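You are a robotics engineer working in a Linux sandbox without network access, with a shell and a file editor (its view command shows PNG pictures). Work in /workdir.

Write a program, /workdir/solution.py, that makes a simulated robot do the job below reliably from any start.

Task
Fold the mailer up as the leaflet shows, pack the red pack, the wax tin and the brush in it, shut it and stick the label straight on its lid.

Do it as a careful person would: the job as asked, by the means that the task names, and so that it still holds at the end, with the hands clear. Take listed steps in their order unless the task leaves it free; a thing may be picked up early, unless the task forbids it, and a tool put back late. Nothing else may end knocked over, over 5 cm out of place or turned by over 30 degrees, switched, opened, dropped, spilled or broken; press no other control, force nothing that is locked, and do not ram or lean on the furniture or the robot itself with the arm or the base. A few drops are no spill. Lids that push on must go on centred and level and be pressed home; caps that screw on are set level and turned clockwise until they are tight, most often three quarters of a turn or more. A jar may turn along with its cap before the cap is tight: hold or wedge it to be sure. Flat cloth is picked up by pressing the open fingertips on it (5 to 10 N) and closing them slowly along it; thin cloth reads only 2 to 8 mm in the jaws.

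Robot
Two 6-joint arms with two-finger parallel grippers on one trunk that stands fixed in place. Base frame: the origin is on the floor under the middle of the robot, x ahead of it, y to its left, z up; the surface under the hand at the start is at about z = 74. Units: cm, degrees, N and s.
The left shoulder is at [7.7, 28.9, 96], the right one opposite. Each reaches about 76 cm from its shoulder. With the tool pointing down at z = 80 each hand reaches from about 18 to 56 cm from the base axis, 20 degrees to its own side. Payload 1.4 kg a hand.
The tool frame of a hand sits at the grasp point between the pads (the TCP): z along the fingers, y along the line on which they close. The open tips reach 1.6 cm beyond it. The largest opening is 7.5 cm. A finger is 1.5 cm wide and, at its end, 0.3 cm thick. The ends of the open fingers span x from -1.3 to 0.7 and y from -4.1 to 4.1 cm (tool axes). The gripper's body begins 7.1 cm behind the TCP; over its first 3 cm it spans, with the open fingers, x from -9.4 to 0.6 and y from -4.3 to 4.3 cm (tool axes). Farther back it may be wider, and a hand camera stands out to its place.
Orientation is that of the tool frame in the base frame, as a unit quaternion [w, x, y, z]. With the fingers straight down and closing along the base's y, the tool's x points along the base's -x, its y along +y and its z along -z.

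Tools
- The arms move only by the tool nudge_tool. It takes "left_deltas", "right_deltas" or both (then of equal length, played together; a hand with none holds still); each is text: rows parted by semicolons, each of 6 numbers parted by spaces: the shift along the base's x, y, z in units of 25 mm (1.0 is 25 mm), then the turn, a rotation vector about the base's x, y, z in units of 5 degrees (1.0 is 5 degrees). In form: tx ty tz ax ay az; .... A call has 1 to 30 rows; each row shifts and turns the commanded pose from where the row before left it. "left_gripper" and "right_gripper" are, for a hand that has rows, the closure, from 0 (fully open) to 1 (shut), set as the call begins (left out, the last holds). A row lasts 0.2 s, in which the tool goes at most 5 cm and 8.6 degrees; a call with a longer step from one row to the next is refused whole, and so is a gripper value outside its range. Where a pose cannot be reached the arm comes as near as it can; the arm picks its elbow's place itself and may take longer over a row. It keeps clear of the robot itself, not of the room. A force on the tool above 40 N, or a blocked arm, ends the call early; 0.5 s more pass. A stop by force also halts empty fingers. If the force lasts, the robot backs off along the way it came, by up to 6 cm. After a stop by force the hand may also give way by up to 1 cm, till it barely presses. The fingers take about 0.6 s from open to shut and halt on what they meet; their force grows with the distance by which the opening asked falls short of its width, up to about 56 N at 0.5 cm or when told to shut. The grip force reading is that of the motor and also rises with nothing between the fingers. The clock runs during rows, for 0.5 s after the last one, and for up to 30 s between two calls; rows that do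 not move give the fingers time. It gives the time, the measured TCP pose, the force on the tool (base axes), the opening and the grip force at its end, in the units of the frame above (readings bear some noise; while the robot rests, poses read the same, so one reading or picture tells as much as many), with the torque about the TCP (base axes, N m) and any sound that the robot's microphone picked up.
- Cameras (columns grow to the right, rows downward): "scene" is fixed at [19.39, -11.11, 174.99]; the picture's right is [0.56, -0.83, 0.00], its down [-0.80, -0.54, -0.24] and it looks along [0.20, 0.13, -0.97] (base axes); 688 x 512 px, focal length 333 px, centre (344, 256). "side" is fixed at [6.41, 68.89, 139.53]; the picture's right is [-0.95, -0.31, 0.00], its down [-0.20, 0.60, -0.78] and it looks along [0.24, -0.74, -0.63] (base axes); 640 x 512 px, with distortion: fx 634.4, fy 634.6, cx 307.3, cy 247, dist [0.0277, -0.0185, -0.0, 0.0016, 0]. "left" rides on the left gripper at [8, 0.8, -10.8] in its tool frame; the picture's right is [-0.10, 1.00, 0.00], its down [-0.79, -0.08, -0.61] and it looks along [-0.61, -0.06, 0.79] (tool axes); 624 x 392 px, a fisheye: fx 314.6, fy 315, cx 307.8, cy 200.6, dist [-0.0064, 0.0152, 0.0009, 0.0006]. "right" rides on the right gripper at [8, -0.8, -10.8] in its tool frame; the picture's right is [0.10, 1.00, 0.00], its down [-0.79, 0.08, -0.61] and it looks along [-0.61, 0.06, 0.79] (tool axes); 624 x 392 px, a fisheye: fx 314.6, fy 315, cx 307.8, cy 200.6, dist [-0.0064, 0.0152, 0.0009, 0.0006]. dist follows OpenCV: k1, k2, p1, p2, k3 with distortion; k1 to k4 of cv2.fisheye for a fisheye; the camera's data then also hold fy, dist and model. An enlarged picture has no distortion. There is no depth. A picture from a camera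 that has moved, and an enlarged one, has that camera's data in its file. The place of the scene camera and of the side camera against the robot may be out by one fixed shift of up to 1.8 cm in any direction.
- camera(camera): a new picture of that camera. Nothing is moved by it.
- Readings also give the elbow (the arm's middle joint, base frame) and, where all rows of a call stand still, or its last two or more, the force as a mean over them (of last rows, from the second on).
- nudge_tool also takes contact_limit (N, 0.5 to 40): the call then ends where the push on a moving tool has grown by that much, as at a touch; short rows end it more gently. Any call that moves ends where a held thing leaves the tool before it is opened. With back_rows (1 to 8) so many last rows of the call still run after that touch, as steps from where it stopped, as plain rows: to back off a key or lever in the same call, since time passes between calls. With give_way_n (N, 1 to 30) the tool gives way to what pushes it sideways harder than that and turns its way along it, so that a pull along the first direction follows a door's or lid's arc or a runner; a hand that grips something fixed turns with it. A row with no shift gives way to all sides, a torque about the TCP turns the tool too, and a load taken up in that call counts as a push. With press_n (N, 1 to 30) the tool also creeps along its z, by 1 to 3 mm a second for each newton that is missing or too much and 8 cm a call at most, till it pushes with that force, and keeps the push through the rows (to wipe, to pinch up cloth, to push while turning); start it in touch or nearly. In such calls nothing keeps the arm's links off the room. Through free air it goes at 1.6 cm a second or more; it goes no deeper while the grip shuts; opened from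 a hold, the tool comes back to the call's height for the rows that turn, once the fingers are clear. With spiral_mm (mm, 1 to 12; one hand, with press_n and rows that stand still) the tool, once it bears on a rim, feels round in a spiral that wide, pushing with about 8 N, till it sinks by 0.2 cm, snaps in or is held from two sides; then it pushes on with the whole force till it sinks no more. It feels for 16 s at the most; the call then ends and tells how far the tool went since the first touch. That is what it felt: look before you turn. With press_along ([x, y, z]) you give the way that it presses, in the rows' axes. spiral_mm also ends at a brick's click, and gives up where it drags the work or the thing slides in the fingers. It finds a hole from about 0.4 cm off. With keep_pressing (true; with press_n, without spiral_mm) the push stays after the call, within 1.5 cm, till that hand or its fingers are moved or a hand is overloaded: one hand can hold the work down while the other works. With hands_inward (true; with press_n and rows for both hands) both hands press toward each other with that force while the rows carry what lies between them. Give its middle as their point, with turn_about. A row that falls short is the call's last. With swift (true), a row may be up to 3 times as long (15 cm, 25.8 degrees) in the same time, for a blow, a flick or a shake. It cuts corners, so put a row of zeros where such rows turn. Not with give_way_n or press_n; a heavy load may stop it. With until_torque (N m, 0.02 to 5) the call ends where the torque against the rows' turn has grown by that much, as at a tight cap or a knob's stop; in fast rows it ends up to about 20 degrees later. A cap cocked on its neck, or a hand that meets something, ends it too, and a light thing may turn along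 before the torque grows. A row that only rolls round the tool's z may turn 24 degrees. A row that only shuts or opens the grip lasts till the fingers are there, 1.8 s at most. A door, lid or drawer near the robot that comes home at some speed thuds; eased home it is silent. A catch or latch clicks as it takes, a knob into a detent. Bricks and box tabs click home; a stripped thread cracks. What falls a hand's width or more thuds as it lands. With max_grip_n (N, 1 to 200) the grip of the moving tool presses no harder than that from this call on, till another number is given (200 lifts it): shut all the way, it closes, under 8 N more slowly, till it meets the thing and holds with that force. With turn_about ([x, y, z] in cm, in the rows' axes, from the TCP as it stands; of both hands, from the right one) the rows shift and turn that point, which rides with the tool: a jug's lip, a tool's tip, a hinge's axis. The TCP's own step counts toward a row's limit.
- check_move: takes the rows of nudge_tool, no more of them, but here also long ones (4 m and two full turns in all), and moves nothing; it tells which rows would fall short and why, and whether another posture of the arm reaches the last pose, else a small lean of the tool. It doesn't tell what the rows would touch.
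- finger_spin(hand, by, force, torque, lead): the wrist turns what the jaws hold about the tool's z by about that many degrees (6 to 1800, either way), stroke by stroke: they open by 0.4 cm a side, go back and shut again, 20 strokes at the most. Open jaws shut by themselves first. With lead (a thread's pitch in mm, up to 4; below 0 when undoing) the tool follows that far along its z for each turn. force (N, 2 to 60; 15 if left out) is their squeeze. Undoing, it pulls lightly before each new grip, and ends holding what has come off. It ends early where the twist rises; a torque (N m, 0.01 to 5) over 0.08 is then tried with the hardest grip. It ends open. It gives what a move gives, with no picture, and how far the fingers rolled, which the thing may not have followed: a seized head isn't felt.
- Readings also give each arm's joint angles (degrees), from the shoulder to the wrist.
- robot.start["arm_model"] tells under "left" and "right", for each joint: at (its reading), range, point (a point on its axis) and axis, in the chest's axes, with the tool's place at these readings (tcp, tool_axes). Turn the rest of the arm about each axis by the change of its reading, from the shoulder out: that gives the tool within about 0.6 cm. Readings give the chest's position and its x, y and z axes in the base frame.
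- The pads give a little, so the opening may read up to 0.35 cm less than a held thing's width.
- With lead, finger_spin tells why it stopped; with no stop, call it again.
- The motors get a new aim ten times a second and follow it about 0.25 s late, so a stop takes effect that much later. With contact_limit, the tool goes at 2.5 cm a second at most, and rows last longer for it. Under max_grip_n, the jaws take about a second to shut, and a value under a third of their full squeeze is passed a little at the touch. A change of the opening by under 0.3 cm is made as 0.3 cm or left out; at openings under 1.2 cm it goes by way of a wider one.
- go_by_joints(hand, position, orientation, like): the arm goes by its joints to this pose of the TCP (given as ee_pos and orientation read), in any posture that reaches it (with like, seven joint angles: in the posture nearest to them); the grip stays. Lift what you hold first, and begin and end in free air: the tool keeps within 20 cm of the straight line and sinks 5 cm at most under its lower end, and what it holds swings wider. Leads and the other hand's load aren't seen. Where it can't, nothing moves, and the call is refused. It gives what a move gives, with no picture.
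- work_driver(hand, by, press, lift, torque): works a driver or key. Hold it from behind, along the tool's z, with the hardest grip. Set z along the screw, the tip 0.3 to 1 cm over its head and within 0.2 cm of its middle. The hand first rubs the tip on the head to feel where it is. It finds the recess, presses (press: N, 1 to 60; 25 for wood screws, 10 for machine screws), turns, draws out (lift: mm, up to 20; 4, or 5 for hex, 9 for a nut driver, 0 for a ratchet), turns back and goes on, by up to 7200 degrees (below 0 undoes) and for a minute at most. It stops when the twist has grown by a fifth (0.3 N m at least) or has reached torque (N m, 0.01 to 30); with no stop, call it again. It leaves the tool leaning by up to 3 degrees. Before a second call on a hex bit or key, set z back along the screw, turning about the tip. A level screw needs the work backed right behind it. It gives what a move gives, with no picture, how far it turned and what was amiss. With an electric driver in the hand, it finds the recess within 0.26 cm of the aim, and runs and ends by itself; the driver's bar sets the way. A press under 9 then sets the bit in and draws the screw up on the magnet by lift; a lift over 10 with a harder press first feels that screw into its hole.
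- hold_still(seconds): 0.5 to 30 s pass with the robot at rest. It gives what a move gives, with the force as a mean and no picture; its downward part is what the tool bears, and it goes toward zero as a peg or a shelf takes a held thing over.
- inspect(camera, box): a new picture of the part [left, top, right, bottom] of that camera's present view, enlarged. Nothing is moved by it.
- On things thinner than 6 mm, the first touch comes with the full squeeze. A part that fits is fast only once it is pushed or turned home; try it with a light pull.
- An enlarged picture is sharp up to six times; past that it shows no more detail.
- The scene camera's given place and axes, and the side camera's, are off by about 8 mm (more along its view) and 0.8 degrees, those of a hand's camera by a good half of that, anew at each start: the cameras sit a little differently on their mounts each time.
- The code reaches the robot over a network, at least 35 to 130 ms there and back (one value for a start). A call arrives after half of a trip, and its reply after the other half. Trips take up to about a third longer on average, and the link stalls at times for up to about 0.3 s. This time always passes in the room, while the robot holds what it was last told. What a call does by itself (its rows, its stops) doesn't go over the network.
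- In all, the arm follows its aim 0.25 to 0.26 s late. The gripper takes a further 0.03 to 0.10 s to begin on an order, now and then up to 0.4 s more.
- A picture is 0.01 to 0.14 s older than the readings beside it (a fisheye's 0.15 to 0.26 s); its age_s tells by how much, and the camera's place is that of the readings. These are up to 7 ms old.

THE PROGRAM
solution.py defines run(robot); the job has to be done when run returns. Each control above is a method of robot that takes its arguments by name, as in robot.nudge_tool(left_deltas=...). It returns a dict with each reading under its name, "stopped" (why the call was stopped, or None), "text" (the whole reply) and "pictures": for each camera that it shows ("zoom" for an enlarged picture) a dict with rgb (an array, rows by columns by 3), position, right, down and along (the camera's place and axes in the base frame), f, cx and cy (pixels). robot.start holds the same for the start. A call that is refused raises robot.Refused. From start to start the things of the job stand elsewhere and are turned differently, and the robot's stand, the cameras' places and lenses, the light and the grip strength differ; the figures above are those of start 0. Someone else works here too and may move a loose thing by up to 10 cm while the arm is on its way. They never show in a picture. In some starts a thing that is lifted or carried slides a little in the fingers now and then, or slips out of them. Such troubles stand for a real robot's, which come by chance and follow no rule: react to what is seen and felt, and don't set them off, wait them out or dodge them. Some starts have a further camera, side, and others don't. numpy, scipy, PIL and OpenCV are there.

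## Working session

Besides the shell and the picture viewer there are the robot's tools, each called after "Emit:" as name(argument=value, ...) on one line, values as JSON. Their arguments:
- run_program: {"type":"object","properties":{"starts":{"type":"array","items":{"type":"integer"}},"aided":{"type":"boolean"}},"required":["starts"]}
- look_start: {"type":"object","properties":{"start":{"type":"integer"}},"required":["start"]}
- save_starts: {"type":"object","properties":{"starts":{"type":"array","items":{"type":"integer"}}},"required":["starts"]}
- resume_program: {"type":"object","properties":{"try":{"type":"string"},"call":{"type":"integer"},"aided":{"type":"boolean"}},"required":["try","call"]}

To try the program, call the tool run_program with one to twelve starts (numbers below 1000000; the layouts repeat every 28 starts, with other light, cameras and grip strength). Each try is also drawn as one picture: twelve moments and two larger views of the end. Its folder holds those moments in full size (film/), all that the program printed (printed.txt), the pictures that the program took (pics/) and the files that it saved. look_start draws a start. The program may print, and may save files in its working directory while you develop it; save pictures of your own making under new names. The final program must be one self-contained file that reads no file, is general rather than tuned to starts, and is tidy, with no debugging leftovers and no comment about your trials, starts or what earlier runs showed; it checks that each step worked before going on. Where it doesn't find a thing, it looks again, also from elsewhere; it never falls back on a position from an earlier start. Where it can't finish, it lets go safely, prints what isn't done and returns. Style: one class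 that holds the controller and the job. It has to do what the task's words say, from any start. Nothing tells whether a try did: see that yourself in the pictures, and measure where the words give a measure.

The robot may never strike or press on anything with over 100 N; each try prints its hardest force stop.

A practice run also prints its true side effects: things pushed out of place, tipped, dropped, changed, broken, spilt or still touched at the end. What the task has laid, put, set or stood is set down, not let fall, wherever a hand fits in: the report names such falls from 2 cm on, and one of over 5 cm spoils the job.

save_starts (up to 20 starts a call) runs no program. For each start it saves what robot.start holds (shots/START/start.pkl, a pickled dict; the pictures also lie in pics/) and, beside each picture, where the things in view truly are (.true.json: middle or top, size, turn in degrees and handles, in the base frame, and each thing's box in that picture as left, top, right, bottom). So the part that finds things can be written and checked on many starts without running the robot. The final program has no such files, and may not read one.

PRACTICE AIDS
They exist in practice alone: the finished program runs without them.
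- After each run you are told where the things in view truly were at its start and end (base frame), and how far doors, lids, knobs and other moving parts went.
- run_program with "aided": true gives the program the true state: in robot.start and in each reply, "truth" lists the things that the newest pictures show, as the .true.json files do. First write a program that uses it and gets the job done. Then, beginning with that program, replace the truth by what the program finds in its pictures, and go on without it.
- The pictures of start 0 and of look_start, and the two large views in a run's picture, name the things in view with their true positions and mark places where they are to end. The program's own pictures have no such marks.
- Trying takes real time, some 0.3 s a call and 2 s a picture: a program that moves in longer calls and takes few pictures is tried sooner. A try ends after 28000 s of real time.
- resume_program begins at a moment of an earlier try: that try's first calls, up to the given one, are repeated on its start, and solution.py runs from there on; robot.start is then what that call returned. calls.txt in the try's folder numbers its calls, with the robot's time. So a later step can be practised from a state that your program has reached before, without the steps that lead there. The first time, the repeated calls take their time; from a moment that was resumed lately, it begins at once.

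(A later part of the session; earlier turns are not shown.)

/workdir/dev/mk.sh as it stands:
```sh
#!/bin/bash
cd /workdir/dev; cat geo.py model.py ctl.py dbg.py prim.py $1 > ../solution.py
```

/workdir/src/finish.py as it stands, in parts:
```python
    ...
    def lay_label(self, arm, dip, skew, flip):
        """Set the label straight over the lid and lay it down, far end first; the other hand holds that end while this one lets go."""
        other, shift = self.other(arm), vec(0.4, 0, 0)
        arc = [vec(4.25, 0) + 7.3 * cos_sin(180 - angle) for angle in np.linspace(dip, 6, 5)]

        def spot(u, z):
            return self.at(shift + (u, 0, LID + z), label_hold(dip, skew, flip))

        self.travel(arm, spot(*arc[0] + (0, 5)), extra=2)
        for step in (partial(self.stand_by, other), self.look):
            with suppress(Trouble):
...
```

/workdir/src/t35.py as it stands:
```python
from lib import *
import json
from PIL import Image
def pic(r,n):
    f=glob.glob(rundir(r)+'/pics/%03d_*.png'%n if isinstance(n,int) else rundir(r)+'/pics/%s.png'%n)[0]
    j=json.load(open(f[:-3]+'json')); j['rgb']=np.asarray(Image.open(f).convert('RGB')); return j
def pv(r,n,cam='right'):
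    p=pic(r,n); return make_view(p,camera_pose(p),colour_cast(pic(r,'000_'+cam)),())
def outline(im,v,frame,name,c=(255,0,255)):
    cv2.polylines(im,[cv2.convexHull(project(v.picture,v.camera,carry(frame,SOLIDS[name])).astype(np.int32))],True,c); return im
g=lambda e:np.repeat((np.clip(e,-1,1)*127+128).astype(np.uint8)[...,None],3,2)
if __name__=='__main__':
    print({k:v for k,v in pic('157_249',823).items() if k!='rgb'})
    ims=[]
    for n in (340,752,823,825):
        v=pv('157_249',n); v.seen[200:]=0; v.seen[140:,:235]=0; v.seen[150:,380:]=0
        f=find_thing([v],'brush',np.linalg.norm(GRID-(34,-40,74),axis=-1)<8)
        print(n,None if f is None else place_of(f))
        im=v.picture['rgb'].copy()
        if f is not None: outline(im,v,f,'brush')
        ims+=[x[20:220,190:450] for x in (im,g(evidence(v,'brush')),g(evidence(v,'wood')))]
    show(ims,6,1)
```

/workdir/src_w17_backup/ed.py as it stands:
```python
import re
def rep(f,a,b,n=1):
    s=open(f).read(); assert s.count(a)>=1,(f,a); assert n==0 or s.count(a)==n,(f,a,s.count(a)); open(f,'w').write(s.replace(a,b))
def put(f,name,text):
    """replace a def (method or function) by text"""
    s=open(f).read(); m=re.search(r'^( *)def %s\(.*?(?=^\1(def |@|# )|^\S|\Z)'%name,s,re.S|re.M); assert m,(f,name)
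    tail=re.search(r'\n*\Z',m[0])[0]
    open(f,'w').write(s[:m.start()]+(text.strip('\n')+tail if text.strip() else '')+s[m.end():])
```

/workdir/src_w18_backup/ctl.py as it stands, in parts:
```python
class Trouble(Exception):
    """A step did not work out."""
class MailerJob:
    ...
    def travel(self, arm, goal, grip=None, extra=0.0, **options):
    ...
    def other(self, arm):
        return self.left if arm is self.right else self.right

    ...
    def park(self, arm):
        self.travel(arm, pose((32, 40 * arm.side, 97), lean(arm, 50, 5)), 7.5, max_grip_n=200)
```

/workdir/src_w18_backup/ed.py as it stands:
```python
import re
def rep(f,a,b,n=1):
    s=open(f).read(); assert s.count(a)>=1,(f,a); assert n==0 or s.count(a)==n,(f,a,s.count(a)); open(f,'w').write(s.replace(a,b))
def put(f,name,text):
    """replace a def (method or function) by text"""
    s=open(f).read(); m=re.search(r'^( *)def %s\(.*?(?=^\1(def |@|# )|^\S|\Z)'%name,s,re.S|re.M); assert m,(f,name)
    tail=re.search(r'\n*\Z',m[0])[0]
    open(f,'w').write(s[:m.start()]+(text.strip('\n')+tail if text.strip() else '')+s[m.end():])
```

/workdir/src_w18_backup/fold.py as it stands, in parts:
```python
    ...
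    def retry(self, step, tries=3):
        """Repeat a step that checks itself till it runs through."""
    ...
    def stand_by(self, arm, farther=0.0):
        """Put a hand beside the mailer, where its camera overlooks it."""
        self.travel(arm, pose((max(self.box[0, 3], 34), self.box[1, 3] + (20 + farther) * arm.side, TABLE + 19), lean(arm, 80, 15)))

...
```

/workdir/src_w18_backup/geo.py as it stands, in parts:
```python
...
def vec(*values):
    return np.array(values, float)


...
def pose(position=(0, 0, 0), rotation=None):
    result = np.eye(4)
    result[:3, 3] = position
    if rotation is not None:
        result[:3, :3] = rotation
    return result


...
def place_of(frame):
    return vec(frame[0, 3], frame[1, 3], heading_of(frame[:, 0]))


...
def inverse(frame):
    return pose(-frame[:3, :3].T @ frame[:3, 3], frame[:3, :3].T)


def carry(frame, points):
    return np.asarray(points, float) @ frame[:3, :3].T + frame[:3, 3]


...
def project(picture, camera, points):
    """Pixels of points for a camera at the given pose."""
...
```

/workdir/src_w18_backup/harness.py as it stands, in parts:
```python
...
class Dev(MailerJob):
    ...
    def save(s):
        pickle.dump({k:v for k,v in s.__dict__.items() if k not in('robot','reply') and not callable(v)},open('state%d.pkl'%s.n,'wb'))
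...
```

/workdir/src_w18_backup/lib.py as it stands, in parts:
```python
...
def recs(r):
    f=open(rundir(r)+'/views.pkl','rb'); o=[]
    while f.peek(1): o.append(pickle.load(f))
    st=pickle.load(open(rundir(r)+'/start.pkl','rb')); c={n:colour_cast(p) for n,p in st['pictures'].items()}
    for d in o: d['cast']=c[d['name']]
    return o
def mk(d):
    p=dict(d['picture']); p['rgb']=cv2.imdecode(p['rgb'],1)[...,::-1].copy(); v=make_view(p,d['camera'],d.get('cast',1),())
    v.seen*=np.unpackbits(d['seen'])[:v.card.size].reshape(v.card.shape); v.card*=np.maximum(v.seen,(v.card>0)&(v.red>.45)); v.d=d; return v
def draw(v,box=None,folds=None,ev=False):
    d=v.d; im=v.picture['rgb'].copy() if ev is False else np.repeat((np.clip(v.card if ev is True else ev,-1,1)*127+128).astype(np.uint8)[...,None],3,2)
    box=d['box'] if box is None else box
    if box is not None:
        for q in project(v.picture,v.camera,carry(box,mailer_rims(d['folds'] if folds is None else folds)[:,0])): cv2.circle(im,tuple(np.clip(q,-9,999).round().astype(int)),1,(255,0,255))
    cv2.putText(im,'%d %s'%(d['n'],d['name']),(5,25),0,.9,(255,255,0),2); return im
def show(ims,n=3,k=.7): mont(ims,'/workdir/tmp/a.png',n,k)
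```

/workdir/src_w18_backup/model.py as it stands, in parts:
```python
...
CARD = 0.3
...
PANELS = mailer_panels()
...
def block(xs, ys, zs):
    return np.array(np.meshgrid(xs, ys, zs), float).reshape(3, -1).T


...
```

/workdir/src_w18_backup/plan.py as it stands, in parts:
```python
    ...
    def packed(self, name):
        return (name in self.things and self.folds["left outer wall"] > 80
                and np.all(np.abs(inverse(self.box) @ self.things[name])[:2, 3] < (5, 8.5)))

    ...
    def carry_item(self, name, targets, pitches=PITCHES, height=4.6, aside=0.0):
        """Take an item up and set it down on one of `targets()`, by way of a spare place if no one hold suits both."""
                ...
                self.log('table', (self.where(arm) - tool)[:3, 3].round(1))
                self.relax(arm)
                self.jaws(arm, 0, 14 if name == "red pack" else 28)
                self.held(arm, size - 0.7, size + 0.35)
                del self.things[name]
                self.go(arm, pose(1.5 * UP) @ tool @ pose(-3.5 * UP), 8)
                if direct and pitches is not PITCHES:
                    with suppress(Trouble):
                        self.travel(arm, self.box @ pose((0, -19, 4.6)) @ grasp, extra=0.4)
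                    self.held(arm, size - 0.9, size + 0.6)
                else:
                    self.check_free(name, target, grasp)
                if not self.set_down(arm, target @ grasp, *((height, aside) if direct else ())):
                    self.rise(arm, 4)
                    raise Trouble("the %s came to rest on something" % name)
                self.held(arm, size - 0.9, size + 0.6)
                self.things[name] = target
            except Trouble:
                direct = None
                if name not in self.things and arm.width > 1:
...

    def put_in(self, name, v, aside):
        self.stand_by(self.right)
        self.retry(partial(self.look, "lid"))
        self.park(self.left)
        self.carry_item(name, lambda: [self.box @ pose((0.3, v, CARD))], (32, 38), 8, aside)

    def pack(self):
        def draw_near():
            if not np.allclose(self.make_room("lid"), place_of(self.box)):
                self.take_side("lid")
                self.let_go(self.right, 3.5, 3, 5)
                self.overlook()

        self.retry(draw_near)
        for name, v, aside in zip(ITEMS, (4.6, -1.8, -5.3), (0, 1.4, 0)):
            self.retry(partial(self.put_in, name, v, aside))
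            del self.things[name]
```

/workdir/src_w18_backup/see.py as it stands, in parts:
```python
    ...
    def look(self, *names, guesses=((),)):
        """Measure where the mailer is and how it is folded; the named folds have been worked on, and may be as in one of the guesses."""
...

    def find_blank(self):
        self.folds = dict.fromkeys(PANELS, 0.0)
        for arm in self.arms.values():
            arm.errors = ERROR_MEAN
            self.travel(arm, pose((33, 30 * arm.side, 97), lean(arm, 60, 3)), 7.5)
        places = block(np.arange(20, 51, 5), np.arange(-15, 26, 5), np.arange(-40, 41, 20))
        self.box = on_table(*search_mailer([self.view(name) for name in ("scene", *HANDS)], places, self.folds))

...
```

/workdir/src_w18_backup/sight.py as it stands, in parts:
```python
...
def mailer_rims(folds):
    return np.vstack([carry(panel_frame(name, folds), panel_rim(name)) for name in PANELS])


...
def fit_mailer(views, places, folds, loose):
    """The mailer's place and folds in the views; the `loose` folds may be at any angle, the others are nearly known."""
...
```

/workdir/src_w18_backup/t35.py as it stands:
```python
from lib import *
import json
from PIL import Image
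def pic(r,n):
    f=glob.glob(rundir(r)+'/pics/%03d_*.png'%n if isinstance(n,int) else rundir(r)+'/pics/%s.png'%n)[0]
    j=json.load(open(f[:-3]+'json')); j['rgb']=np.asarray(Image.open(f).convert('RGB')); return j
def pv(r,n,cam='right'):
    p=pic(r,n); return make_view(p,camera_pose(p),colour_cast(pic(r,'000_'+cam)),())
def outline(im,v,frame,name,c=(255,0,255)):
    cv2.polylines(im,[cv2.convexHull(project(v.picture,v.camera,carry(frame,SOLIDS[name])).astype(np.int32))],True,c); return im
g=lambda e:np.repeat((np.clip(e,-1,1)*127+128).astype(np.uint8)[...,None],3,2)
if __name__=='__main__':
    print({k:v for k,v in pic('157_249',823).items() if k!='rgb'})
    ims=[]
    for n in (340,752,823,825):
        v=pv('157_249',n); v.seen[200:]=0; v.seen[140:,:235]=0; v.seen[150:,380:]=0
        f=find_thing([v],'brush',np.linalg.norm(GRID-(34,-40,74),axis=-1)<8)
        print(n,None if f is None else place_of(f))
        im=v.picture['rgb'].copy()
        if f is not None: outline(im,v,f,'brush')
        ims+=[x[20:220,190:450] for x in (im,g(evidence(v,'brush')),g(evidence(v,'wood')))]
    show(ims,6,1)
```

```bash
cd /workdir/runs/161_start287; ls film; cat pics/694_right.json; echo; cat pics/686_zoom.json; cat /workdir/src/harness.py; cat /workdir/src/final.sh /workdir/src/mk.sh /workdir/src/r.sh
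```

```text
00_0s.png
01_52s.png
02_97s.png
03_164s.png
04_251s.png
05_352s.png
06_538s.png
07_702s.png
08_868s.png
09_1043s.png
10_1221s.png
11_1484s.png
{"position": [38.15, -26.86, 83.87], "right": [-0.1588, 0.9871, -0.0196], "down": [0.2907, 0.0657, 0.9545], "along": [0.9435, 0.1459, -0.2975], "f": 314.6, "cx": 307.8, "cy": 200.6, "fy": 315.0, "dist": [-0.0064, 0.0152, 0.0009, 0.0006], "model": "fisheye", "age_s": 0.172}
{"position": [4.38, -14.44, 178.4], "right": [0.4951, -0.8689, 0.0], "down": [-0.807, -0.4598, -0.3705], "along": [0.3219, 0.1834, -0.9288], "f": 1435.5, "cx": 157.5, "cy": 229.0, "age_s": 0.019}

import pickle, glob, time, traceback
np.set_printoptions(precision=2,suppress=True,linewidth=200)
TM={}
class Dev(MailerJob):
    def __init__(s,robot,resume=None):
        MailerJob.__init__(s,SimpleNamespace(start=pickle.load(open('/workdir/runs/%s/start.pkl'%resume[0],'rb'))) if resume else robot); s.n=0; s.truth={}; s.fresh={}; s.told={}; s.tbox=None; s.start0=None
        class W:
            start=robot.start
            def __getattr__(w,k):
                f=getattr(robot,k)
                if k=='Refused': return f
                def g(**a):
                    s.n+=1; t=time.time(); r=f(**a); TM[k]=round(TM.get(k,0)+time.time()-t,1); s.note(r)
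                    for l in r['text'].split('\n'):
                        if 'heard' in l: s.log('SOUND',l[:80])
                    return r
                return g
        s.robot=W(); s.note(robot.start)
        if resume:
            d='/workdir/runs/'+resume[0]
            s.__dict__.update(pickle.load(open(d+'/state%d.pkl'%resume[1],'rb'))); s.left,s.right=s.arms.values(); s.take(robot.start); [a.__dict__.setdefault('adrift',True) for a in s.arms.values()]
            W.start=pickle.load(open(d+'/start.pkl','rb'))
        pickle.dump(dict(W.start),open('start.pkl','wb'))
    def save(s):
        pickle.dump({k:v for k,v in s.__dict__.items() if k not in('robot','reply') and not callable(v)},open('state%d.pkl'%s.n,'wb'))
    def log(s,*a):
        with open('log.txt','a') as f: print(s.n,*a,file=f)
    def note(s,r):
        F={t['name']:t for t in r.get('truth') or []}; s.fresh.update(F); s.truth.update(F)
        if 'mailer' in F: s.tbox=on_table(*F['mailer']['centre'][:2],F['mailer']['yaw']+90)
        elif all('mailer %s wall top'%h in F for h in HANDS):
            a,c=[np.array(F['mailer %s wall top'%h]['centre']) for h in HANDS]; d=a-c
            if min(a[2],c[2])>80: s.tbox=on_table(*(a+c)[:2]/2,np.degrees(np.arctan2(-d[0],d[1])))
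    def view(s,name,*a,**k):
        v=MailerJob.view(s,name,*a,**k)
        with open('views.pkl','ab') as f: pickle.dump(dict(n=s.n,name=name,picture={**v.picture,'rgb':cv2.imencode('.jpg',v.picture['rgb'][...,::-1],[1,95,cv2.IMWRITE_JPEG_SAMPLING_FACTOR,0x111111])[1]},camera=v.camera,seen=np.packbits(v.seen>0),box=s.box,folds=dict(s.folds),things=dict(s.things),tbox=s.tbox,truth=s.truth,fresh=s.fresh,asked=getattr(s,'asked',None),G=getattr(s,'G',None)),f)
        return v
    def ts(s):
        F={n[7:]:t['now'] for n,t in s.truth.items() if 'now' in t}; m=s.fresh.get('mailer',{})
        return '%s t%s '%(place_of(s.G@s.tbox).round(1),m.get('tilt','?'))+' '.join(''.join(w[0] for w in n.split()).upper()+'=%.0f'%a for n,a in sorted(F.items()) if abs(a-s.told.get(n,0))>1.9 and not s.told.update({n:a}))
    def peek(s,tag):
        if not s.PEEK: return
        s.fresh={}
        for c in HANDS: s.view(c)
        s.log(tag,s.left.width,s.right.width,s.ts()); s.save()
    PEEK=True
    def fine(s,tag,h='right'):
        for c in ('scene',h): s.view(c)
        s.log(tag,s.left.width,s.right.width,[s.truth['mailer '+n]['now'] for n in ('front wall','back wall',h+' outer wall',h+' wall top',h+' inner wall')],'t',s.truth['mailer']['tilt'],*[carry(inverse(s.box)@s.where(a),TIP).round(1) for a in s.arms.values()]); s.save()
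    def look(s,*names,**k):
        s.fresh={}; s.asked=names
        try: fit=MailerJob.look(s,*names,**k)
        finally: s.asked=None
        ab=lambda n:''.join(w[0] for w in n.split()).upper()
        if s.tbox is None: s.log('look',place_of(s.box).round(1),'s%.2f'%fit.share,*['%s=%.0f'%(ab(n),a) for n,a in s.folds.items() if abs(a-s.told.get(n,0))>3 and not s.told.update({n:a})])
        else:
            T={n[7:]:t['now'] for n,t in s.fresh.items() if 'now' in t}; e=place_of(inverse(s.G@s.tbox)@s.box)
            s.log('look',s.ts(),*['ERR',e.round(1)]*bool(np.abs(e/(.45,.45,2.5)).max()>1),*['s%.2f'%fit.share]*bool(fit.share<.85),*['%s?%.0f/%.0f'%(ab(n),s.folds[n],a) for n,a in T.items() if abs(s.folds[n]-a)>(4 if n in names+('back wall',) else 15)])
        s.save()
    MAXT=3
    def calibrate(s):
        MailerJob.calibrate(s); s.G=s.box@inverse(s.tbox) if s.tbox is not None else None
    def send(s,orders,*a,**k):
        try: return MailerJob.send(s,orders,*a,**k)
        except Trouble as e: s.log('STOP',s.left.angles[2].round(),s.right.angles[2].round(),[f.name for f in traceback.extract_stack()[-7:-2]]); raise
def _init(e,*a):
    Exception.__init__(e,*a)
    with open('log.txt','a') as f: print('  Trouble',str(e)[:100],traceback.extract_stack()[-3].name,file=f)
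    TM['tr']=TM.get('tr',0)+1
    if TM['tr']>Dev.MAXTR: raise RuntimeError('too many troubles')
Dev.MAXTR=4
Trouble.__init__=_init
def run(robot):
    try: go(robot)
    except Exception as e: print('FAILED',repr(e)[:200],[(f.name,f.lineno) for f in traceback.extract_tb(e.__traceback__)[1:]])
    print(TM,round(time.process_time()))
def trace(s,cams=('scene',)):
    snd=s.send
    def f(orders,*a,**k):
        try: snd(orders,*a,**k)
        finally:
            s.fresh={}
            for c in cams: s.view(c,s.mailer_points(s.box))
            s.log([x.lineno for x in traceback.extract_stack() if x.name not in('f','play','move','go','urge','settle','jaws','travel','rise')][-1],s.ts(),*['%s%s'%(h[0],carry(inverse(s.box)@s.where(s.arms[h]),TIP).round(1)) for h in orders])
    s.send=f
#!/bin/bash
cd /workdir/src; cat geo.py model.py sight.py const.py ctl.py see.py plan.py fold.py finish.py | grep -v "self\.log(\|self\.peek(" > ../solution.py
printf '\n\ndef run(robot):\n    MailerJob(robot).run()\n' >> ../solution.py; python3 -m py_compile ../solution.py
#!/bin/bash
cd /workdir/src; cat geo.py model.py sight.py const.py ctl.py see.py plan.py fold.py finish.py harness.py ${1:-e.py} > ../solution.py; python3 -m py_compile ../solution.py
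#!/bin/bash
# r.sh run_start call 'code'
cd /workdir/src; printf "def go(robot):\n    s=Dev(robot,resume=('%03d_start%s',%s)); L,R=s.left,s.right\n    %s\n" $((10#${1%_*})) ${1#*_} $2 "$3" > e2.py; ./mk.sh e2.py
```

```bash
cd /workdir/src && cat const.py | head -60; grep -n "def overlook" -A12 fold.py; grep -n "def stand_by" -A14 fold.py; grep -n "def retry" -A22 fold.py;  grep -n "def withdraw" -A16 fold.py; grep -n "def take_side" -A28 fold.py; grep -n "def slide" -A22 fold.py
cat > t40.py <<'E'
from t35 import *
r='161_287'
folds=dict.fromkeys(PANELS,0.0)
for n in PANELS:
    if 'lid' not in n and 'tuck' not in n and n!='base': folds[n]=90.
B=[]
for n in (686,710):
    v=pv(r,n,'scene')
    fit=fit_mailer([v],block((36,40,44),range(-20,10,4),(0,)),folds,('lid','tuck flap','right lid wing'))
    print(n,place_of(fit.box),fit.share,{k:round(fit.folds[k]) for k in ('lid','tuck flap','right lid wing','back wall')}); B.append(fit)
ims=[]
for n in (688,691,694,712):
    v=pv(r,n); im=v.picture['rgb'].copy()
    for fit,c in zip(B,((255,0,255),(0,255,255))):
        for q in project(v.picture,v.camera,carry(fit.box,mailer_rims(fit.folds)[:,0])): cv2.circle(im,tuple(np.clip(q,-9,999).round().astype(int)),1,c)
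    ims.append(im)
show(ims,2,1)
E
python3 t40.py
```

```text
# Where each hand looks at the blank from: ahead, outward and above its middle, then yaw, pitch and roll.
STUDY_POSES = ((0, 10, 20, 0, 0, 0), (0, 6, 15, 40, 5, 0), (2, 8, 15, 90, 5, 0), (8, 4, 13, 100, 15, 10),
               (0, 10, 13, 90, 30, 0), (-4, 14, 13, 90, 46, 0), (-4, 4, 12, 60, 25, -15), (-4, 0, 12, 20, 15, 15),
               (-1, 6, 12, 0, 30, 0), (-1, 16, 12, 0, 15, 38), (0, 8, 13, 0, 26, 22), (4, 10, 13, -20, 8, 10))
# Where each hand looks over the table from: x, distance to its own side, yaw.
SURVEY_POSES = ((32, 42, 70), (46, 38, 0), (48, 22, 70), (34, 22, 70), (40, 8, 0))
# For each stage: the best place for the mailer, and the hardest hand poses as hands, u, v outward, z, yaw, pitch, roll.
SLIDING = (HANDS, 0.5, 14.5, 0.4, 60, 22, 8)
STAGES = {
    "back ears": ((32, 0, 0), ((HANDS, 8.5, 15.9, 0.7, 0, 25, 30), (HANDS, 8, 10.5, 1, 0, 18, -36), (HANDS, 2.5, 8, 0.5, 50, 26, 8),
                               (HANDS, 8, 15.5, 0, 0, 10, 0), SLIDING)),
    "back wall": ((37, 1, 0), ((HANDS, 0, 14.5, 0.5, 80, 20, 0), (HANDS, 8.4, 9.5, 2.4, 0, -8, 0))),
    "front": ((39, 2, 0), ((HANDS, -10.8, 11.8, 2.6, 90, 40, 0), (HANDS, -5.3, 11.4, 2.6, 90, 40, 0), (HANDS, -5.6, 4, 4, 90, 35, 0),
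                           (HANDS, 3.2, 14.5, 1.5, 90, 20, 0), SLIDING)),
    "right side": ((40, 0, 0), ((HANDS, 8.4, 9.5, 2.4, 0, 8, 0), (HANDS, 5, 9.4, 3.7, 0, 52, 0), (["left"], -1.5, 9.4, 9, 0, 38, 0),
                                (["right"], 0, 24.5, 1.2, 0, 10, 42), (["right"], -2.3, 19, 7, 0, 16, 35), SLIDING)),
    "left side": ((39, -3, 0), ((["left"], 0, 24.5, 1.2, 0, 10, 42), (["left"], -2.3, 10, 2.6, 0, 18, 0), (["left"], -2.3, 19, 7, 0, 16, 35),
                                (["left"], 0, 4.4, 5, 0, 30, 18), (["right"], 0, 9.4, 4, 0, 30, 0))),
    "lid": ((38, -4, 0), ((HANDS, 5.65, 4.5, 25, 90, 35, 0), (["left"], 10, 12, 11.8, 90, 54, 0),
                          (["right"], 10, 12, 11.8, 90, 68, 0))),
    "tuck": ((41, -4, 13), ((["right"], 0.4, 6.3, 7.8, 90, 66, -77), (["left"], -1, 1.5, 7.5, 90, 36, -10))),
}
PITCHES = (-42, -33, -23, -12, -4, 5, 14, 23, 32, 42, 50)
# How steeply a hand may dip to take the label, and how far it then opens.
LABEL_DIPS = {40: 4, 50: 4, 60: 4, 68: 5.4, 75: 7.5}
47:    def overlook(self, *names):
48-        for arm in self.arms.values():
49-            self.stand_by(arm)
50-        self.look(*names)
51-
52-    def slide(self, place):
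53-        """Slide the blank, or the shut mailer, to a place under the fingertips of both hands."""
54-        flat, angles = [(0.5, 14.5, 0.4)], (60, 22, 8)
55-        if self.folds["lid"] > 60:
56-            flat, angles = [(0, 8.5, LID + 0.1)], (20, 18, 8)
57-        elif max(self.folds.values()) < 20:
58-            flat += [(9, 12.5, 0.4), (18, 12, 0.4)]
59-        points = {name: min((vec(u, arm.side * v, z) for u, v, z in flat), key=lambda point: abs(carry(self.box, point)[0] - 34))
43:    def stand_by(self, arm, farther=0.0):
44-        """Put a hand beside the mailer, where its camera overlooks it."""
45-        self.travel(arm, pose((max(self.box[0, 3], 34), self.box[1, 3] + (20 + farther) * arm.side, TABLE + 19), lean(arm, 80, 15)))
46-
47-    def overlook(self, *names):
48-        for arm in self.arms.values():
49-            self.stand_by(arm)
50-        self.look(*names)
51-
52-    def slide(self, place):
53-        """Slide the blank, or the shut mailer, to a place under the fingertips of both hands."""
54-        flat, angles = [(0.5, 14.5, 0.4)], (60, 22, 8)
55-        if self.folds["lid"] > 60:
56-            flat, angles = [(0, 8.5, LID + 0.1)], (20, 18, 8)
57-        elif max(self.folds.values()) < 20:
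17:    def retry(self, step, tries=3):
18-        """Repeat a step that checks itself till it runs through."""
19-        for left in range(tries)[::-1]:
20-            try:
21-                return step()
22-            except Trouble:
23-                if not left:
24-                    raise
25-                self.withdraw()
26-                with suppress(Trouble):
27-                    self.look()
28-
29-    def let_go(self, arm, width=3.5, back=0.0, up=0.0):
30-        self.relax(arm)
31-        self.jaws(arm, width)
32-        self.go(arm, pose(up * UP) @ self.aimed(arm) @ pose(-back * UP))
33-
34-    def withdraw(self):
35-        for move in (lambda arm: self.let_go(arm, max(3.0, arm.width + 1), 2, 4), self.stand_by):
36-            for arm in self.arms.values():
37-                try:
38-                    move(arm)
39-                except Trouble:
34:    def withdraw(self):
35-        for move in (lambda arm: self.let_go(arm, max(3.0, arm.width + 1), 2, 4), self.stand_by):
36-            for arm in self.arms.values():
37-                try:
38-                    move(arm)
39-                except Trouble:
40-                    self.take(self.robot.nudge_tool(**{arm.name + "_deltas": ";".join(["0 %.1f 0.6 0 0 0" % (0.2 * arm.side)] * 3)}))
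41-                    arm.command, arm.aim = read_pose(self.reply, arm.name), arm.angles.copy()
42-
43-    def stand_by(self, arm, farther=0.0):
44-        """Put a hand beside the mailer, where its camera overlooks it."""
45-        self.travel(arm, pose((max(self.box[0, 3], 34), self.box[1, 3] + (20 + farther) * arm.side, TABLE + 19), lean(arm, 80, 15)))
46-
47-    def overlook(self, *names):
48-        for arm in self.arms.values():
49-            self.stand_by(arm)
50-        self.look(*names)
416:    def take_side(self, stage):
417-        """Take the finished right side, draw the mailer to its place for a stage and hold it down there."""
418-        arm, place = self.right, self.make_room(stage)
419-        self.stand_by(self.left, max(0, place[1] - self.box[1, 3]))
420-        self.straddle(arm)
421-        self.jaws(arm, 0)
422-        self.held(arm, 0.5, 1.5)
423-        grasp, stages = inverse(self.box) @ self.aimed(arm), np.linspace(place_of(self.box), place, 5)
424-        self.box = on_table(*place)
425-        self.go(arm, [on_table(*stage) @ grasp for stage in stages], 5, 1)
426-        self.go(arm, self.aimed(arm), press=8)
427-        self.look()
428-
429-    def prepare_front(self):
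430-        """Bring the front wall into reach; if the leaflet leaves no room for that, crease the back wall so that the lid stands up."""
431-        for _ in range(3):
432-            wall, cramped = self.folds["back wall"], self.choose_place("front")[0] > 4
433-            if self.folds["base"] < 8 and (wall > 31 or wall < 5 and not cramped):
434-                break
435-            self.arrange("back wall")
436-            arm = self.right if self.box[1, 3] > 0 else self.left
437-            self.stand_by(arm)
438-            self.pin(self.other(arm), 0, 14.5, 6, (80, 20))
439-            self.look()
440-            self.crease_back(arm)
441-            self.rise(self.other(arm), 9)
442-        self.arrange("front")
443-
444-    def arrange(self, stage):
52:    def slide(self, place):
53-        """Slide the blank, or the shut mailer, to a place under the fingertips of both hands."""
54-        flat, angles = [(0.5, 14.5, 0.4)], (60, 22, 8)
55-        if self.folds["lid"] > 60:
56-            flat, angles = [(0, 8.5, LID + 0.1)], (20, 18, 8)
57-        elif max(self.folds.values()) < 20:
58-            flat += [(9, 12.5, 0.4), (18, 12, 0.4)]
59-        points = {name: min((vec(u, arm.side * v, z) for u, v, z in flat), key=lambda point: abs(carry(self.box, point)[0] - 34))
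60-                  for name, arm in self.arms.items()}
61-
62-        def spots(height=0):
63-            return {name: self.at(points[name] + height * UP, lean(arm, *angles), (0.3, 0, 1.55)) for name, arm in self.arms.items()}
64-
65-        for name, goal in spots(2.5 + self.folds["base"] / 9).items():
66-            self.travel(self.arms[name], goal, 0, max_grip_n=200)
67-        self.move(spots(), 3, dict.fromkeys(HANDS, -10 * UP))
68-        start = place_of(self.box)
69-        place = place + np.clip(place - start, (-1.3, -1.3, 0), (0, 1.3, 0))
70-        for stage in np.linspace(start, place, int(np.abs(place - start) @ vec(0.2, 0.2, 0.05)) + 2)[1:]:
71-            self.box = on_table(*stage)
72-            self.urge(spots(), 8, (1, 1, 0), 2)
73-        self.urge(spots(), 8, (1, 1, 0), 3)
74-        self.log('slid', place)
686 [39.27 -6.69 -0.93] 0.9939759036144579 {'lid': -2, 'tuck flap': 1, 'right lid wing': -1, 'back wall': 90}
710 [39.59  2.84 -2.76] 0.9784172661870504 {'lid': 0, 'tuck flap': 2, 'right lid wing': 3, 'back wall': 90}
```

View /workdir/tmp/a.png

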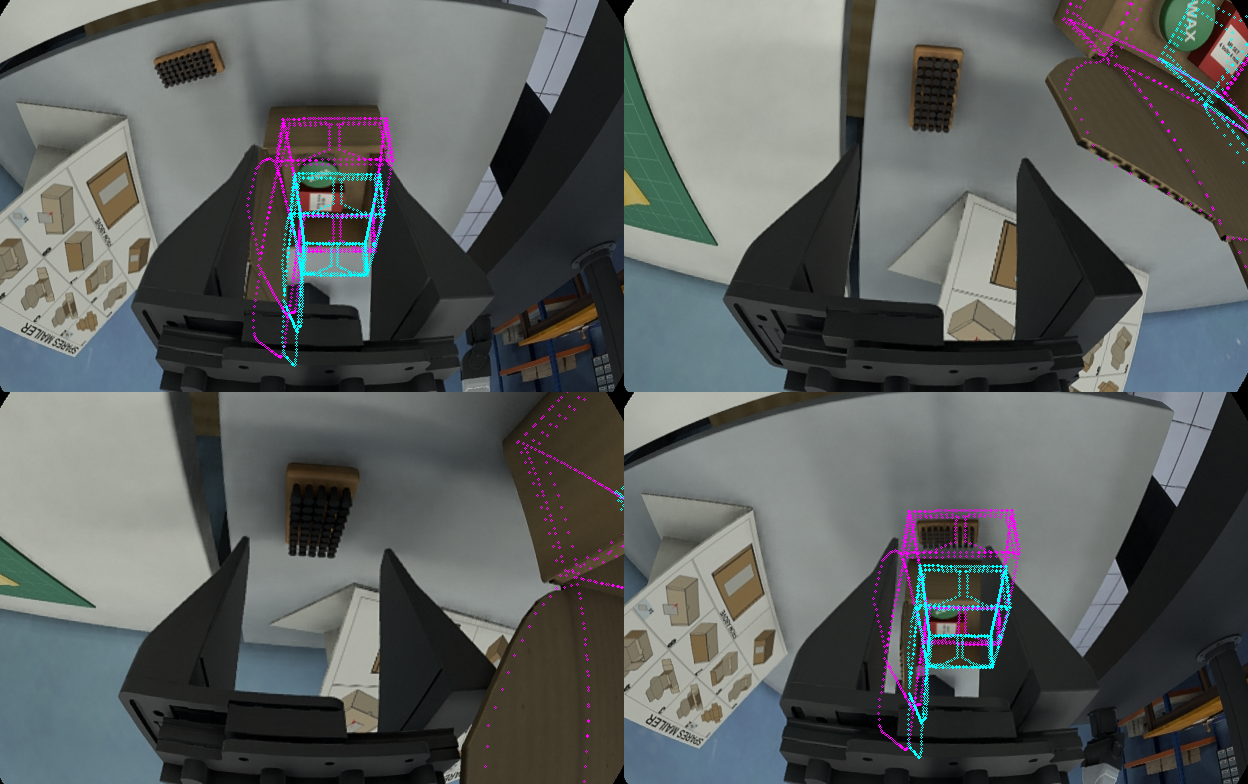

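```bash
cd /workdir/src && cp -r /workdir/src /workdir/src_w19_backup && cat > p_.py <<'E'
from ed import *
rep('see.py','''    def find_blank(self):''','''    def glance(self):
        """With a load in the hand, see whether the mailer has been moved, and take its new place if so."""
        box, folds = self.box, self.folds
        fit = self.look()
        self.log('glance', fit.count, round(fit.share, 2), place_of(inverse(box) @ fit.box).round(1))
        moved = fit.share > 0.8 and fit.count > 80 and np.linalg.norm((fit.box - box)[:2, 3]) > 1.5
        self.box, self.folds = fit.box if moved else box, folds

    def find_blank(self):''')
rep('plan.py','''                        self.travel(arm, self.box @ pose((0, -19, 4.6)) @ grasp, extra=0.4)
''','''                        self.travel(arm, self.box @ pose((0, -19, 4.6)) @ grasp, extra=0.4)
                        self.glance()
                        target = targets()[0]
''')
rep('plan.py','''    def put_in(self, name, v, aside):
        self.stand_by(self.right)
        self.retry(partial(self.look, "lid"))
        self.park(self.left)
        self.carry_item(name, lambda: [self.box @ pose((0.3, v, CARD))], (32, 38), 8, aside)
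''','''    def sight_mailer(self):
        self.stand_by(self.right)
        self.retry(partial(self.look, "lid"))

    def put_in(self, name, v, aside):
        """Set an item down in the mailer, and see that the mailer then stands around that place."""
        self.park(self.left)
        self.carry_item(name, lambda: [self.box @ pose((0.3, v, CARD))], (32, 38), 8, aside)
        self.sight_mailer()
        if not self.packed(name):
            raise Trouble("the %s is not in the mailer" % name)
''')
rep('plan.py','''        self.retry(draw_near)
''','''        self.retry(draw_near)
        self.retry(self.sight_mailer)
''')
rep('finish.py','self.other(arm), vec(0.4, 0, 0)','self.other(arm), vec(0.4 if arm is self.left else 0.9, 0, 0)')
E
python3 p_.py; cat e.py; nproc; grep -n "def held" -A8 fold.py
```

```text
def go(robot):
    Dev.MAXT=99; Dev.MAXTR=14; Dev.PEEK=False
    s=Dev(robot); t=time.time(); s.run(); print(s.n,round(time.time()-t))
2
195:    def held(self, arm, least, most):
196-        self.log('held', arm.name, arm.width)
197-        if not least < arm.width < most:
198-            raise Trouble("the %s hand does not hold what it should" % arm.name)
199-
200-    def fold_front_wall(self):
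201-        def step():
202-            self.prepare_front()
203-            arm = self.right if self.box[1, 3] > -2 else self.left
```

```bash
cd /workdir/src && ./mk.sh
```

```text
(no output)
```

Emit:
run_program(starts=[287,286,289])

```text
start 287: the program ran to its end; ended at 959 s after 544 calls; force stops 0; side effects: so pack is still touched; picture: runs/162_start287/film.png
truly, at the start (base frame, cm): mailer middle [27.3, 12.0, 74.1], turned -69.0 degrees; red pack middle [26.2, -17.8, 74.8], turned -140.0 degrees; mailer inside top [27.7, 12.1, 74.3], turned -69.0 degrees; wax tin middle [46.0, -5.3, 74.8], turned 56.0 degrees; brush middle [37.7, -17.4, 74.9], turned -37.0 degrees; label middle [43.2, 36.7, 81.5], turned -67.0 degrees; mailer back wall middle [35.5, 15.1, 74.1], turned to -0.0 degrees (shut 90.0, open 0.0); mailer lid middle [43.6, 18.2, 74.1], turned to -0.0 degrees (shut 90.0, open 0.0); mailer left lid wing middle [39.7, 28.5, 74.1], turned to 0.0 degrees (shut 90.0, open 0.0); mailer left back ear middle [31.1, 26.3, 74.1], turned to 0.0 degrees (shut 90.0, open 0.0); mailer tuck flap middle [51.3, 21.1, 74.1], turned to -0.0 degrees (shut 90.0, open 0.0); mailer left outer wall middle [22.6, 24.1, 74.1], turned to -0.0 degrees (shut 90.0, open 0.0); label feeder middle [46.9, 38.3, 77.7], turned -67.0 degrees; mailer right lid wing middle [47.6, 7.9, 74.1], turned to 0.0 degrees (shut 90.0, open 0.0); mailer left wall top middle [21.4, 27.4, 74.1], turned to 0.0 degrees (shut 90.0, open 0.0); mailer right back ear middle [39.7, 3.9, 74.1], turned to 0.0 degrees (shut 90.0, open 0.0)
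truly, at the end (base frame, cm): mailer middle [40.0, -8.2, 74.1], turned -91.0 degrees; red pack middle [39.2, -27.3, 79.0], turned 89.0 degrees; mailer inside top [40.4, -8.3, 74.3], turned -91.0 degrees; wax tin middle [43.2, -37.1, 74.8], turned 14.0 degrees; brush middle [52.8, -25.1, 74.9], turned -84.0 degrees; label middle [43.2, 36.7, 81.5], turned -67.0 degrees; mailer right wall top middle [39.8, -17.8, 80.5], turned to 84.9 degrees (shut 90.0, open 0.0); mailer right outer wall middle [39.8, -18.1, 77.3], turned to 89.6 degrees (shut 90.0, open 0.0); mailer right front ear middle [36.6, -17.7, 77.2], turned to 89.6 degrees (shut 90.0, open 0.0); mailer right inner wall middle [39.8, -17.4, 77.4], turned to 94.4 degrees (shut 90.0, open 0.0); mailer right back ear middle [43.0, -17.8, 77.2], turned to 89.5 degrees (shut 90.0, open 0.0); mailer right lid wing middle [45.8, -19.4, 86.0], turned to -1.2 degrees (shut 90.0, open 0.0); mailer front wall middle [34.3, -8.1, 77.3], turned to 88.9 degrees (shut 90.0, open 0.0); mailer back wall middle [45.7, -8.4, 77.3], turned to 88.9 degrees (shut 90.0, open 0.0); mailer lid middle [46.0, -8.4, 85.9], turned to -1.4 degrees (shut 90.0, open 0.0); label feeder middle [46.9, 38.3, 77.7], turned -67.0 degrees
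truly, parts that move: mailer back wall turns from 90 (shut) to 0 (open) degrees: -0 at the start, -0 to 88.9 on the way, 88.9 at the end; mailer lid turns from 90 (shut) to 0 (open) degrees: -0 at the start, -1.5 to 0.1 on the way, -1.4 at the end; mailer left lid wing turns from 90 (shut) to 0 (open) degrees: 0 at the start, 0 to 0.1 on the way, 0.1 at the end; mailer left back ear turns from 90 (shut) to 0 (open) degrees: 0 at the start, -0.1 to 171.8 on the way, 89.5 at the end; mailer tuck flap turns from 90 (shut) to 0 (open) degrees: -0 at the start, -0.7 to -0 on the way, -0.7 at the end; mailer left outer wall turns from 90 (shut) to 0 (open) degrees: -0 at the start, -0 to 90.4 on the way, 89.6 at the end; mailer right lid wing turns from 90 (shut) to 0 (open) degrees: 0 at the start, -1.3 to 0.2 on the way, -1.2 at the end; mailer left wall top turns from 90 (shut) to 0 (open) degrees: 0 at the start, 0 to 99.5 on the way, 80.5 at the end
FAILED AttributeError("'NoneType' object has no attribute 'count'") [('go', 2272), ('run', 2174), ('pack', 1385), ('retry', 1407), ('put_in', 1370), ('carry_item', 1343), ('glance', 1041)]
{'nudge_tool': 957.0, 'camera': 70.4, 'inspect': 11.2, 'go_by_joints': 31.7} 49

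start 286: the program ran to its end; ended at 907 s after 537 calls; force stops 0; side effects: so pack is still touched; picture: runs/162_start286/film.png
truly, at the start (base frame, cm): mailer middle [43.1, 3.5, 74.1], turned -115.0 degrees; red pack middle [37.4, -36.6, 74.8], turned -68.0 degrees; mailer inside top [43.4, 3.3, 74.3], turned -115.0 degrees; wax tin middle [61.2, -28.1, 74.8], turned -71.0 degrees; brush middle [52.3, -29.5, 74.9], turned -58.0 degrees; label middle [54.4, 32.4, 81.5], turned -73.0 degrees; mailer right inner wall middle [34.7, -14.6, 74.1], turned to 0.0 degrees (shut 90.0, open 0.0); mailer right wall top middle [36.2, -11.5, 74.1], turned to 0.0 degrees (shut 90.0, open 0.0); mailer right outer wall middle [37.6, -8.3, 74.1], turned to -0.0 degrees (shut 90.0, open 0.0); mailer right back ear middle [45.9, -11.0, 74.1], turned to 0.0 degrees (shut 90.0, open 0.0); mailer right lid wing middle [54.3, -13.9, 74.1], turned to 0.0 degrees (shut 90.0, open 0.0); mailer right front ear middle [30.2, -3.8, 74.1], turned to -0.0 degrees (shut 90.0, open 0.0); mailer back wall middle [51.1, -0.2, 74.1], turned to -0.0 degrees (shut 90.0, open 0.0); mailer lid middle [58.9, -3.8, 74.1], turned to -0.0 degrees (shut 90.0, open 0.0); mailer front wall middle [35.1, 7.2, 74.1], turned to 0.0 degrees (shut 90.0, open 0.0); mailer left front ear middle [40.2, 18.0, 74.1], turned to -0.0 degrees (shut 90.0, open 0.0)
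truly, at the end (base frame, cm): mailer middle [38.9, -3.7, 74.1], turned -90.0 degrees; red pack middle [38.7, -22.6, 79.5], turned -90.0 degrees; mailer inside top [39.3, -3.7, 74.3], turned -90.0 degrees; wax tin middle [61.2, -28.1, 74.8], turned -71.0 degrees; brush middle [52.3, -29.5, 74.9], turned -58.0 degrees; label middle [54.4, 32.4, 81.5], turned -73.0 degrees; mailer right wall top middle [38.9, -13.2, 80.5], turned to 81.3 degrees (shut 90.0, open 0.0); mailer right outer wall middle [38.9, -13.5, 77.3], turned to 89.6 degrees (shut 90.0, open 0.0); mailer right front ear middle [35.8, -13.2, 77.2], turned to 89.5 degrees (shut 90.0, open 0.0); mailer right inner wall middle [38.9, -12.8, 77.5], turned to 98.0 degrees (shut 90.0, open 0.0); mailer right back ear middle [42.1, -13.2, 77.2], turned to 89.5 degrees (shut 90.0, open 0.0); mailer right lid wing middle [44.8, -14.7, 86.0], turned to 0.2 degrees (shut 90.0, open 0.0); mailer front wall middle [33.2, -3.7, 77.3], turned to 89.2 degrees (shut 90.0, open 0.0); mailer back wall middle [44.6, -3.6, 77.3], turned to 89.2 degrees (shut 90.0, open 0.0); mailer lid middle [44.7, -3.6, 85.9], turned to 0.0 degrees (shut 90.0, open 0.0); mailer tuck flap middle [44.8, -3.6, 94.2], turned to 0.0 degrees (shut 90.0, open 0.0)
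truly, parts that move: mailer right inner wall turns from 90 (shut) to 0 (open) degrees: 0 at the start, 0 to 109.7 on the way, 98 at the end; mailer right wall top turns from 90 (shut) to 0 (open) degrees: 0 at the start, -0.1 to 99.3 on the way, 81.3 at the end; mailer right outer wall turns from 90 (shut) to 0 (open) degrees: -0 at the start, -0 to 90.4 on the way, 89.6 at the end; mailer right back ear turns from 90 (shut) to 0 (open) degrees: 0 at the start, 0 to 171.3 on the way, 89.5 at the end; mailer right lid wing turns from 90 (shut) to 0 (open) degrees: 0 at the start, 0 to 0.2 on the way, 0.2 at the end; mailer right front ear turns from 90 (shut) to 0 (open) degrees: -0 at the start, -13.2 to 172 on the way, 89.5 at the end; mailer back wall turns from 90 (shut) to 0 (open) degrees: -0 at the start, -0 to 89.2 on the way, 89.2 at the end; mailer lid turns from 90 (shut) to 0 (open) degrees: -0 at the start, -0 to 0.1 on the way, 0 at the end
FAILED AttributeError("'NoneType' object has no attribute 'count'") [('go', 2272), ('run', 2174), ('pack', 1385), ('retry', 1407), ('put_in', 1370), ('carry_item', 1343), ('glance', 1041)]
{'nudge_tool': 888.4, 'camera': 73.3, 'tr': 2, 'inspect': 15.2, 'go_by_joints': 29.7} 40

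start 289: the program ran to its end; ended at 1146 s after 658 calls; force stops 0; side effects: so pack is still touched; picture: runs/162_start289/film.png
truly, at the start (base frame, cm): mailer middle [28.1, 9.2, 74.1], turned -63.0 degrees; red pack middle [43.7, -18.5, 74.8], turned -158.0 degrees; mailer inside top [28.5, 9.4, 74.3], turned -63.0 degrees; wax tin middle [27.7, -25.0, 74.8], turned -5.0 degrees; brush middle [49.5, -28.5, 74.9], turned -167.0 degrees; label middle [25.2, 37.0, 81.5], turned -70.0 degrees; mailer front wall middle [20.3, 5.3, 74.1], turned to 0.0 degrees (shut 90.0, open 0.0); mailer back wall middle [36.0, 13.2, 74.1], turned to -0.0 degrees (shut 90.0, open 0.0); mailer right inner wall middle [37.0, -8.6, 74.1], turned to 0.0 degrees (shut 90.0, open 0.0); mailer right front ear middle [25.7, -5.4, 74.1], turned to -0.0 degrees (shut 90.0, open 0.0); mailer right wall top middle [35.5, -5.5, 74.1], turned to 0.0 degrees (shut 90.0, open 0.0); mailer right outer wall middle [33.9, -2.4, 74.1], turned to -0.0 degrees (shut 90.0, open 0.0); mailer left outer wall middle [22.3, 20.9, 74.1], turned to -0.0 degrees (shut 90.0, open 0.0); mailer left front ear middle [15.0, 16.1, 74.1], turned to -0.0 degrees (shut 90.0, open 0.0); mailer right back ear middle [41.2, 2.4, 74.1], turned to 0.0 degrees (shut 90.0, open 0.0); mailer left back ear middle [30.5, 23.8, 74.1], turned to 0.0 degrees (shut 90.0, open 0.0)
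truly, at the end (base frame, cm): mailer middle [39.8, -5.0, 74.1], turned -92.0 degrees; red pack middle [39.0, -24.0, 79.5], turned -92.0 degrees; mailer inside top [40.2, -5.0, 74.3], turned -92.0 degrees; wax tin middle [47.8, -41.3, 74.8], turned -78.0 degrees; brush middle [54.2, -29.1, 74.9], turned -89.0 degrees; label middle [25.2, 37.0, 81.5], turned -70.0 degrees; mailer right wall top middle [39.5, -14.5, 80.5], turned to 86.5 degrees (shut 90.0, open 0.0); mailer right outer wall middle [39.5, -14.9, 77.3], turned to 89.6 degrees (shut 90.0, open 0.0); mailer right front ear middle [36.3, -14.4, 77.2], turned to 89.5 degrees (shut 90.0, open 0.0); mailer right inner wall middle [39.5, -14.1, 77.4], turned to 92.8 degrees (shut 90.0, open 0.0); mailer right back ear middle [42.7, -14.6, 77.2], turned to 89.5 degrees (shut 90.0, open 0.0); mailer right lid wing middle [45.3, -16.3, 86.0], turned to -0.7 degrees (shut 90.0, open 0.0); mailer front wall middle [34.2, -4.8, 77.3], turned to 89.1 degrees (shut 90.0, open 0.0); label feeder middle [29.0, 38.4, 77.7], turned -70.0 degrees; mailer back wall middle [45.5, -5.2, 77.3], turned to 89.4 degrees (shut 90.0, open 0.0); mailer lid middle [45.7, -5.2, 85.9], turned to -0.9 degrees (shut 90.0, open 0.0)
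truly, parts that move: mailer front wall turns from 90 (shut) to 0 (open) degrees: 0 at the start, 0 to 147.2 on the way, 89.1 at the end; mailer back wall turns from 90 (shut) to 0 (open) degrees: -0 at the start, -0 to 92.3 on the way, 89.4 at the end; mailer right inner wall turns from 90 (shut) to 0 (open) degrees: 0 at the start, -0.1 to 107.6 on the way, 92.8 at the end; mailer right front ear turns from 90 (shut) to 0 (open) degrees: -0 at the start, -27.9 to 172 on the way, 89.5 at the end; mailer right wall top turns from 90 (shut) to 0 (open) degrees: 0 at the start, 0 to 99.4 on the way, 86.5 at the end; mailer right outer wall turns from 90 (shut) to 0 (open) degrees: -0 at the start, -0.1 to 90.5 on the way, 89.6 at the end; mailer left outer wall turns from 90 (shut) to 0 (open) degrees: -0 at the start, -0 to 90.5 on the way, 89.6 at the end; mailer left front ear turns from 90 (shut) to 0 (open) degrees: -0 at the start, -27.9 to 172 on the way, 89.5 at the end
FAILED AttributeError("'NoneType' object has no attribute 'count'") [('go', 2272), ('run', 2174), ('pack', 1385), ('retry', 1407), ('put_in', 1370), ('carry_item', 1343), ('glance', 1041)]
{'nudge_tool': 1124.9, 'camera': 85.2, 'inspect': 15.8, 'go_by_joints': 40.1} 48
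```

```bash
cd /workdir/src && python3 - <<'E'
from ed import *
rep('harness.py','''        s.save()
    MAXT=3''','''        s.save(); return fit
    MAXT=3''')
E
./final.sh
for s in 287 286 289; do echo == $s; tail -5 ../runs/162_start$s/log.txt; grep -i "trouble\|STOP" ../runs/162_start$s/log.txt; done
cat > t41.py <<'E'
from lib import *
ims=[]
for r in ('162_287','162_286','162_289'):
    R=recs(r)[-3:]; V=[mk(d) for d in R]; d=R[0]
    t=time.time()
    fit=fit_mailer(V,[place_of(d['box'])],d['folds'],('base','back wall'))
    print(r,[x['name'] for x in R],fit.count,round(fit.share,2),place_of(inverse(d['box'])@fit.box),round(time.time()-t,1))
    fit=fit_mailer(V[1:],[place_of(d['box'])],d['folds'],('base','back wall'))
    print('  hands',fit.count,round(fit.share,2),place_of(inverse(d['box'])@fit.box))
    for off in ((0,-9.5,2),(4,4,0),(0,3,0)):
        p=place_of(d['box'])+off
        fit=fit_mailer(V,[p],d['folds'],('base','back wall'))
        print('  off',off,fit.count,round(fit.share,2),place_of(inverse(d['box'])@fit.box))
    ims+=[draw(v) for v in V]
show(ims,3,.7)
E
python3 t41.py
```

```text
== 287
529 look [39.6 -9.1 -2. ] s0.90
534 there red pack 0.89 [0.  0.1]
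536 table [-0.2  0.  -0.4]
539 held right 4.44
544 look [39.4 -8.9 -2. ] s0.90
== 286
522 look [38.2 -3.5  0. ] s0.97
527 there red pack 0.91 [0.1 0.1]
529 table [-0.3 -0.1 -0.2]
532 held right 4.39
537 look [38.1 -3.6  0.2] s0.98
  Trouble the left arm cannot reach [52.  7. 87.] travel
  Trouble the right arm cannot reach [51.  0. 87.] travel
== 289
643 look [39.2 -4.  -1.3] s0.95
648 there red pack 0.89 [-0.1  0. ]
650 table [-0.5 -0.1 -0.4]
653 held right 4.42
658 look [39.2 -4.1 -1.5] s0.97
162_287 ['scene', 'left', 'right'] 181 0.9 [-0.15  0.18 -0.01] 0.3
  hands 2 0.03 [13.36  7.   49.14]
  off (0, -9.5, 2) 181 0.9 [-0.15  0.18 -0.01]
  off (4, 4, 0) 181 0.9 [-0.15  0.18 -0.01]
  off (0, 3, 0) 181 0.9 [-0.15  0.18 -0.01]
162_286 ['scene', 'left', 'right'] 184 0.99 [-0.05 -0.08  0.17] 0.2
  hands 21 0.44 [-0.01 -0.23  3.23]
  off (0, -9.5, 2) 184 0.99 [-0.05 -0.08  0.17]
  off (4, 4, 0) 184 0.99 [-0.05 -0.08  0.17]
  off (0, 3, 0) 184 0.99 [-0.05 -0.08  0.17]
162_289 ['scene', 'left', 'right'] 288 0.97 [-0.   -0.15 -0.14] 0.3
  hands 53 0.98 [ 0.27 -0.08  0.92]
  off (0, -9.5, 2) 288 0.97 [-0.   -0.15 -0.14]
  off (4, 4, 0) 288 0.97 [-0.   -0.15 -0.14]
  off (0, 3, 0) 288 0.97 [-0.   -0.15 -0.14]
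```

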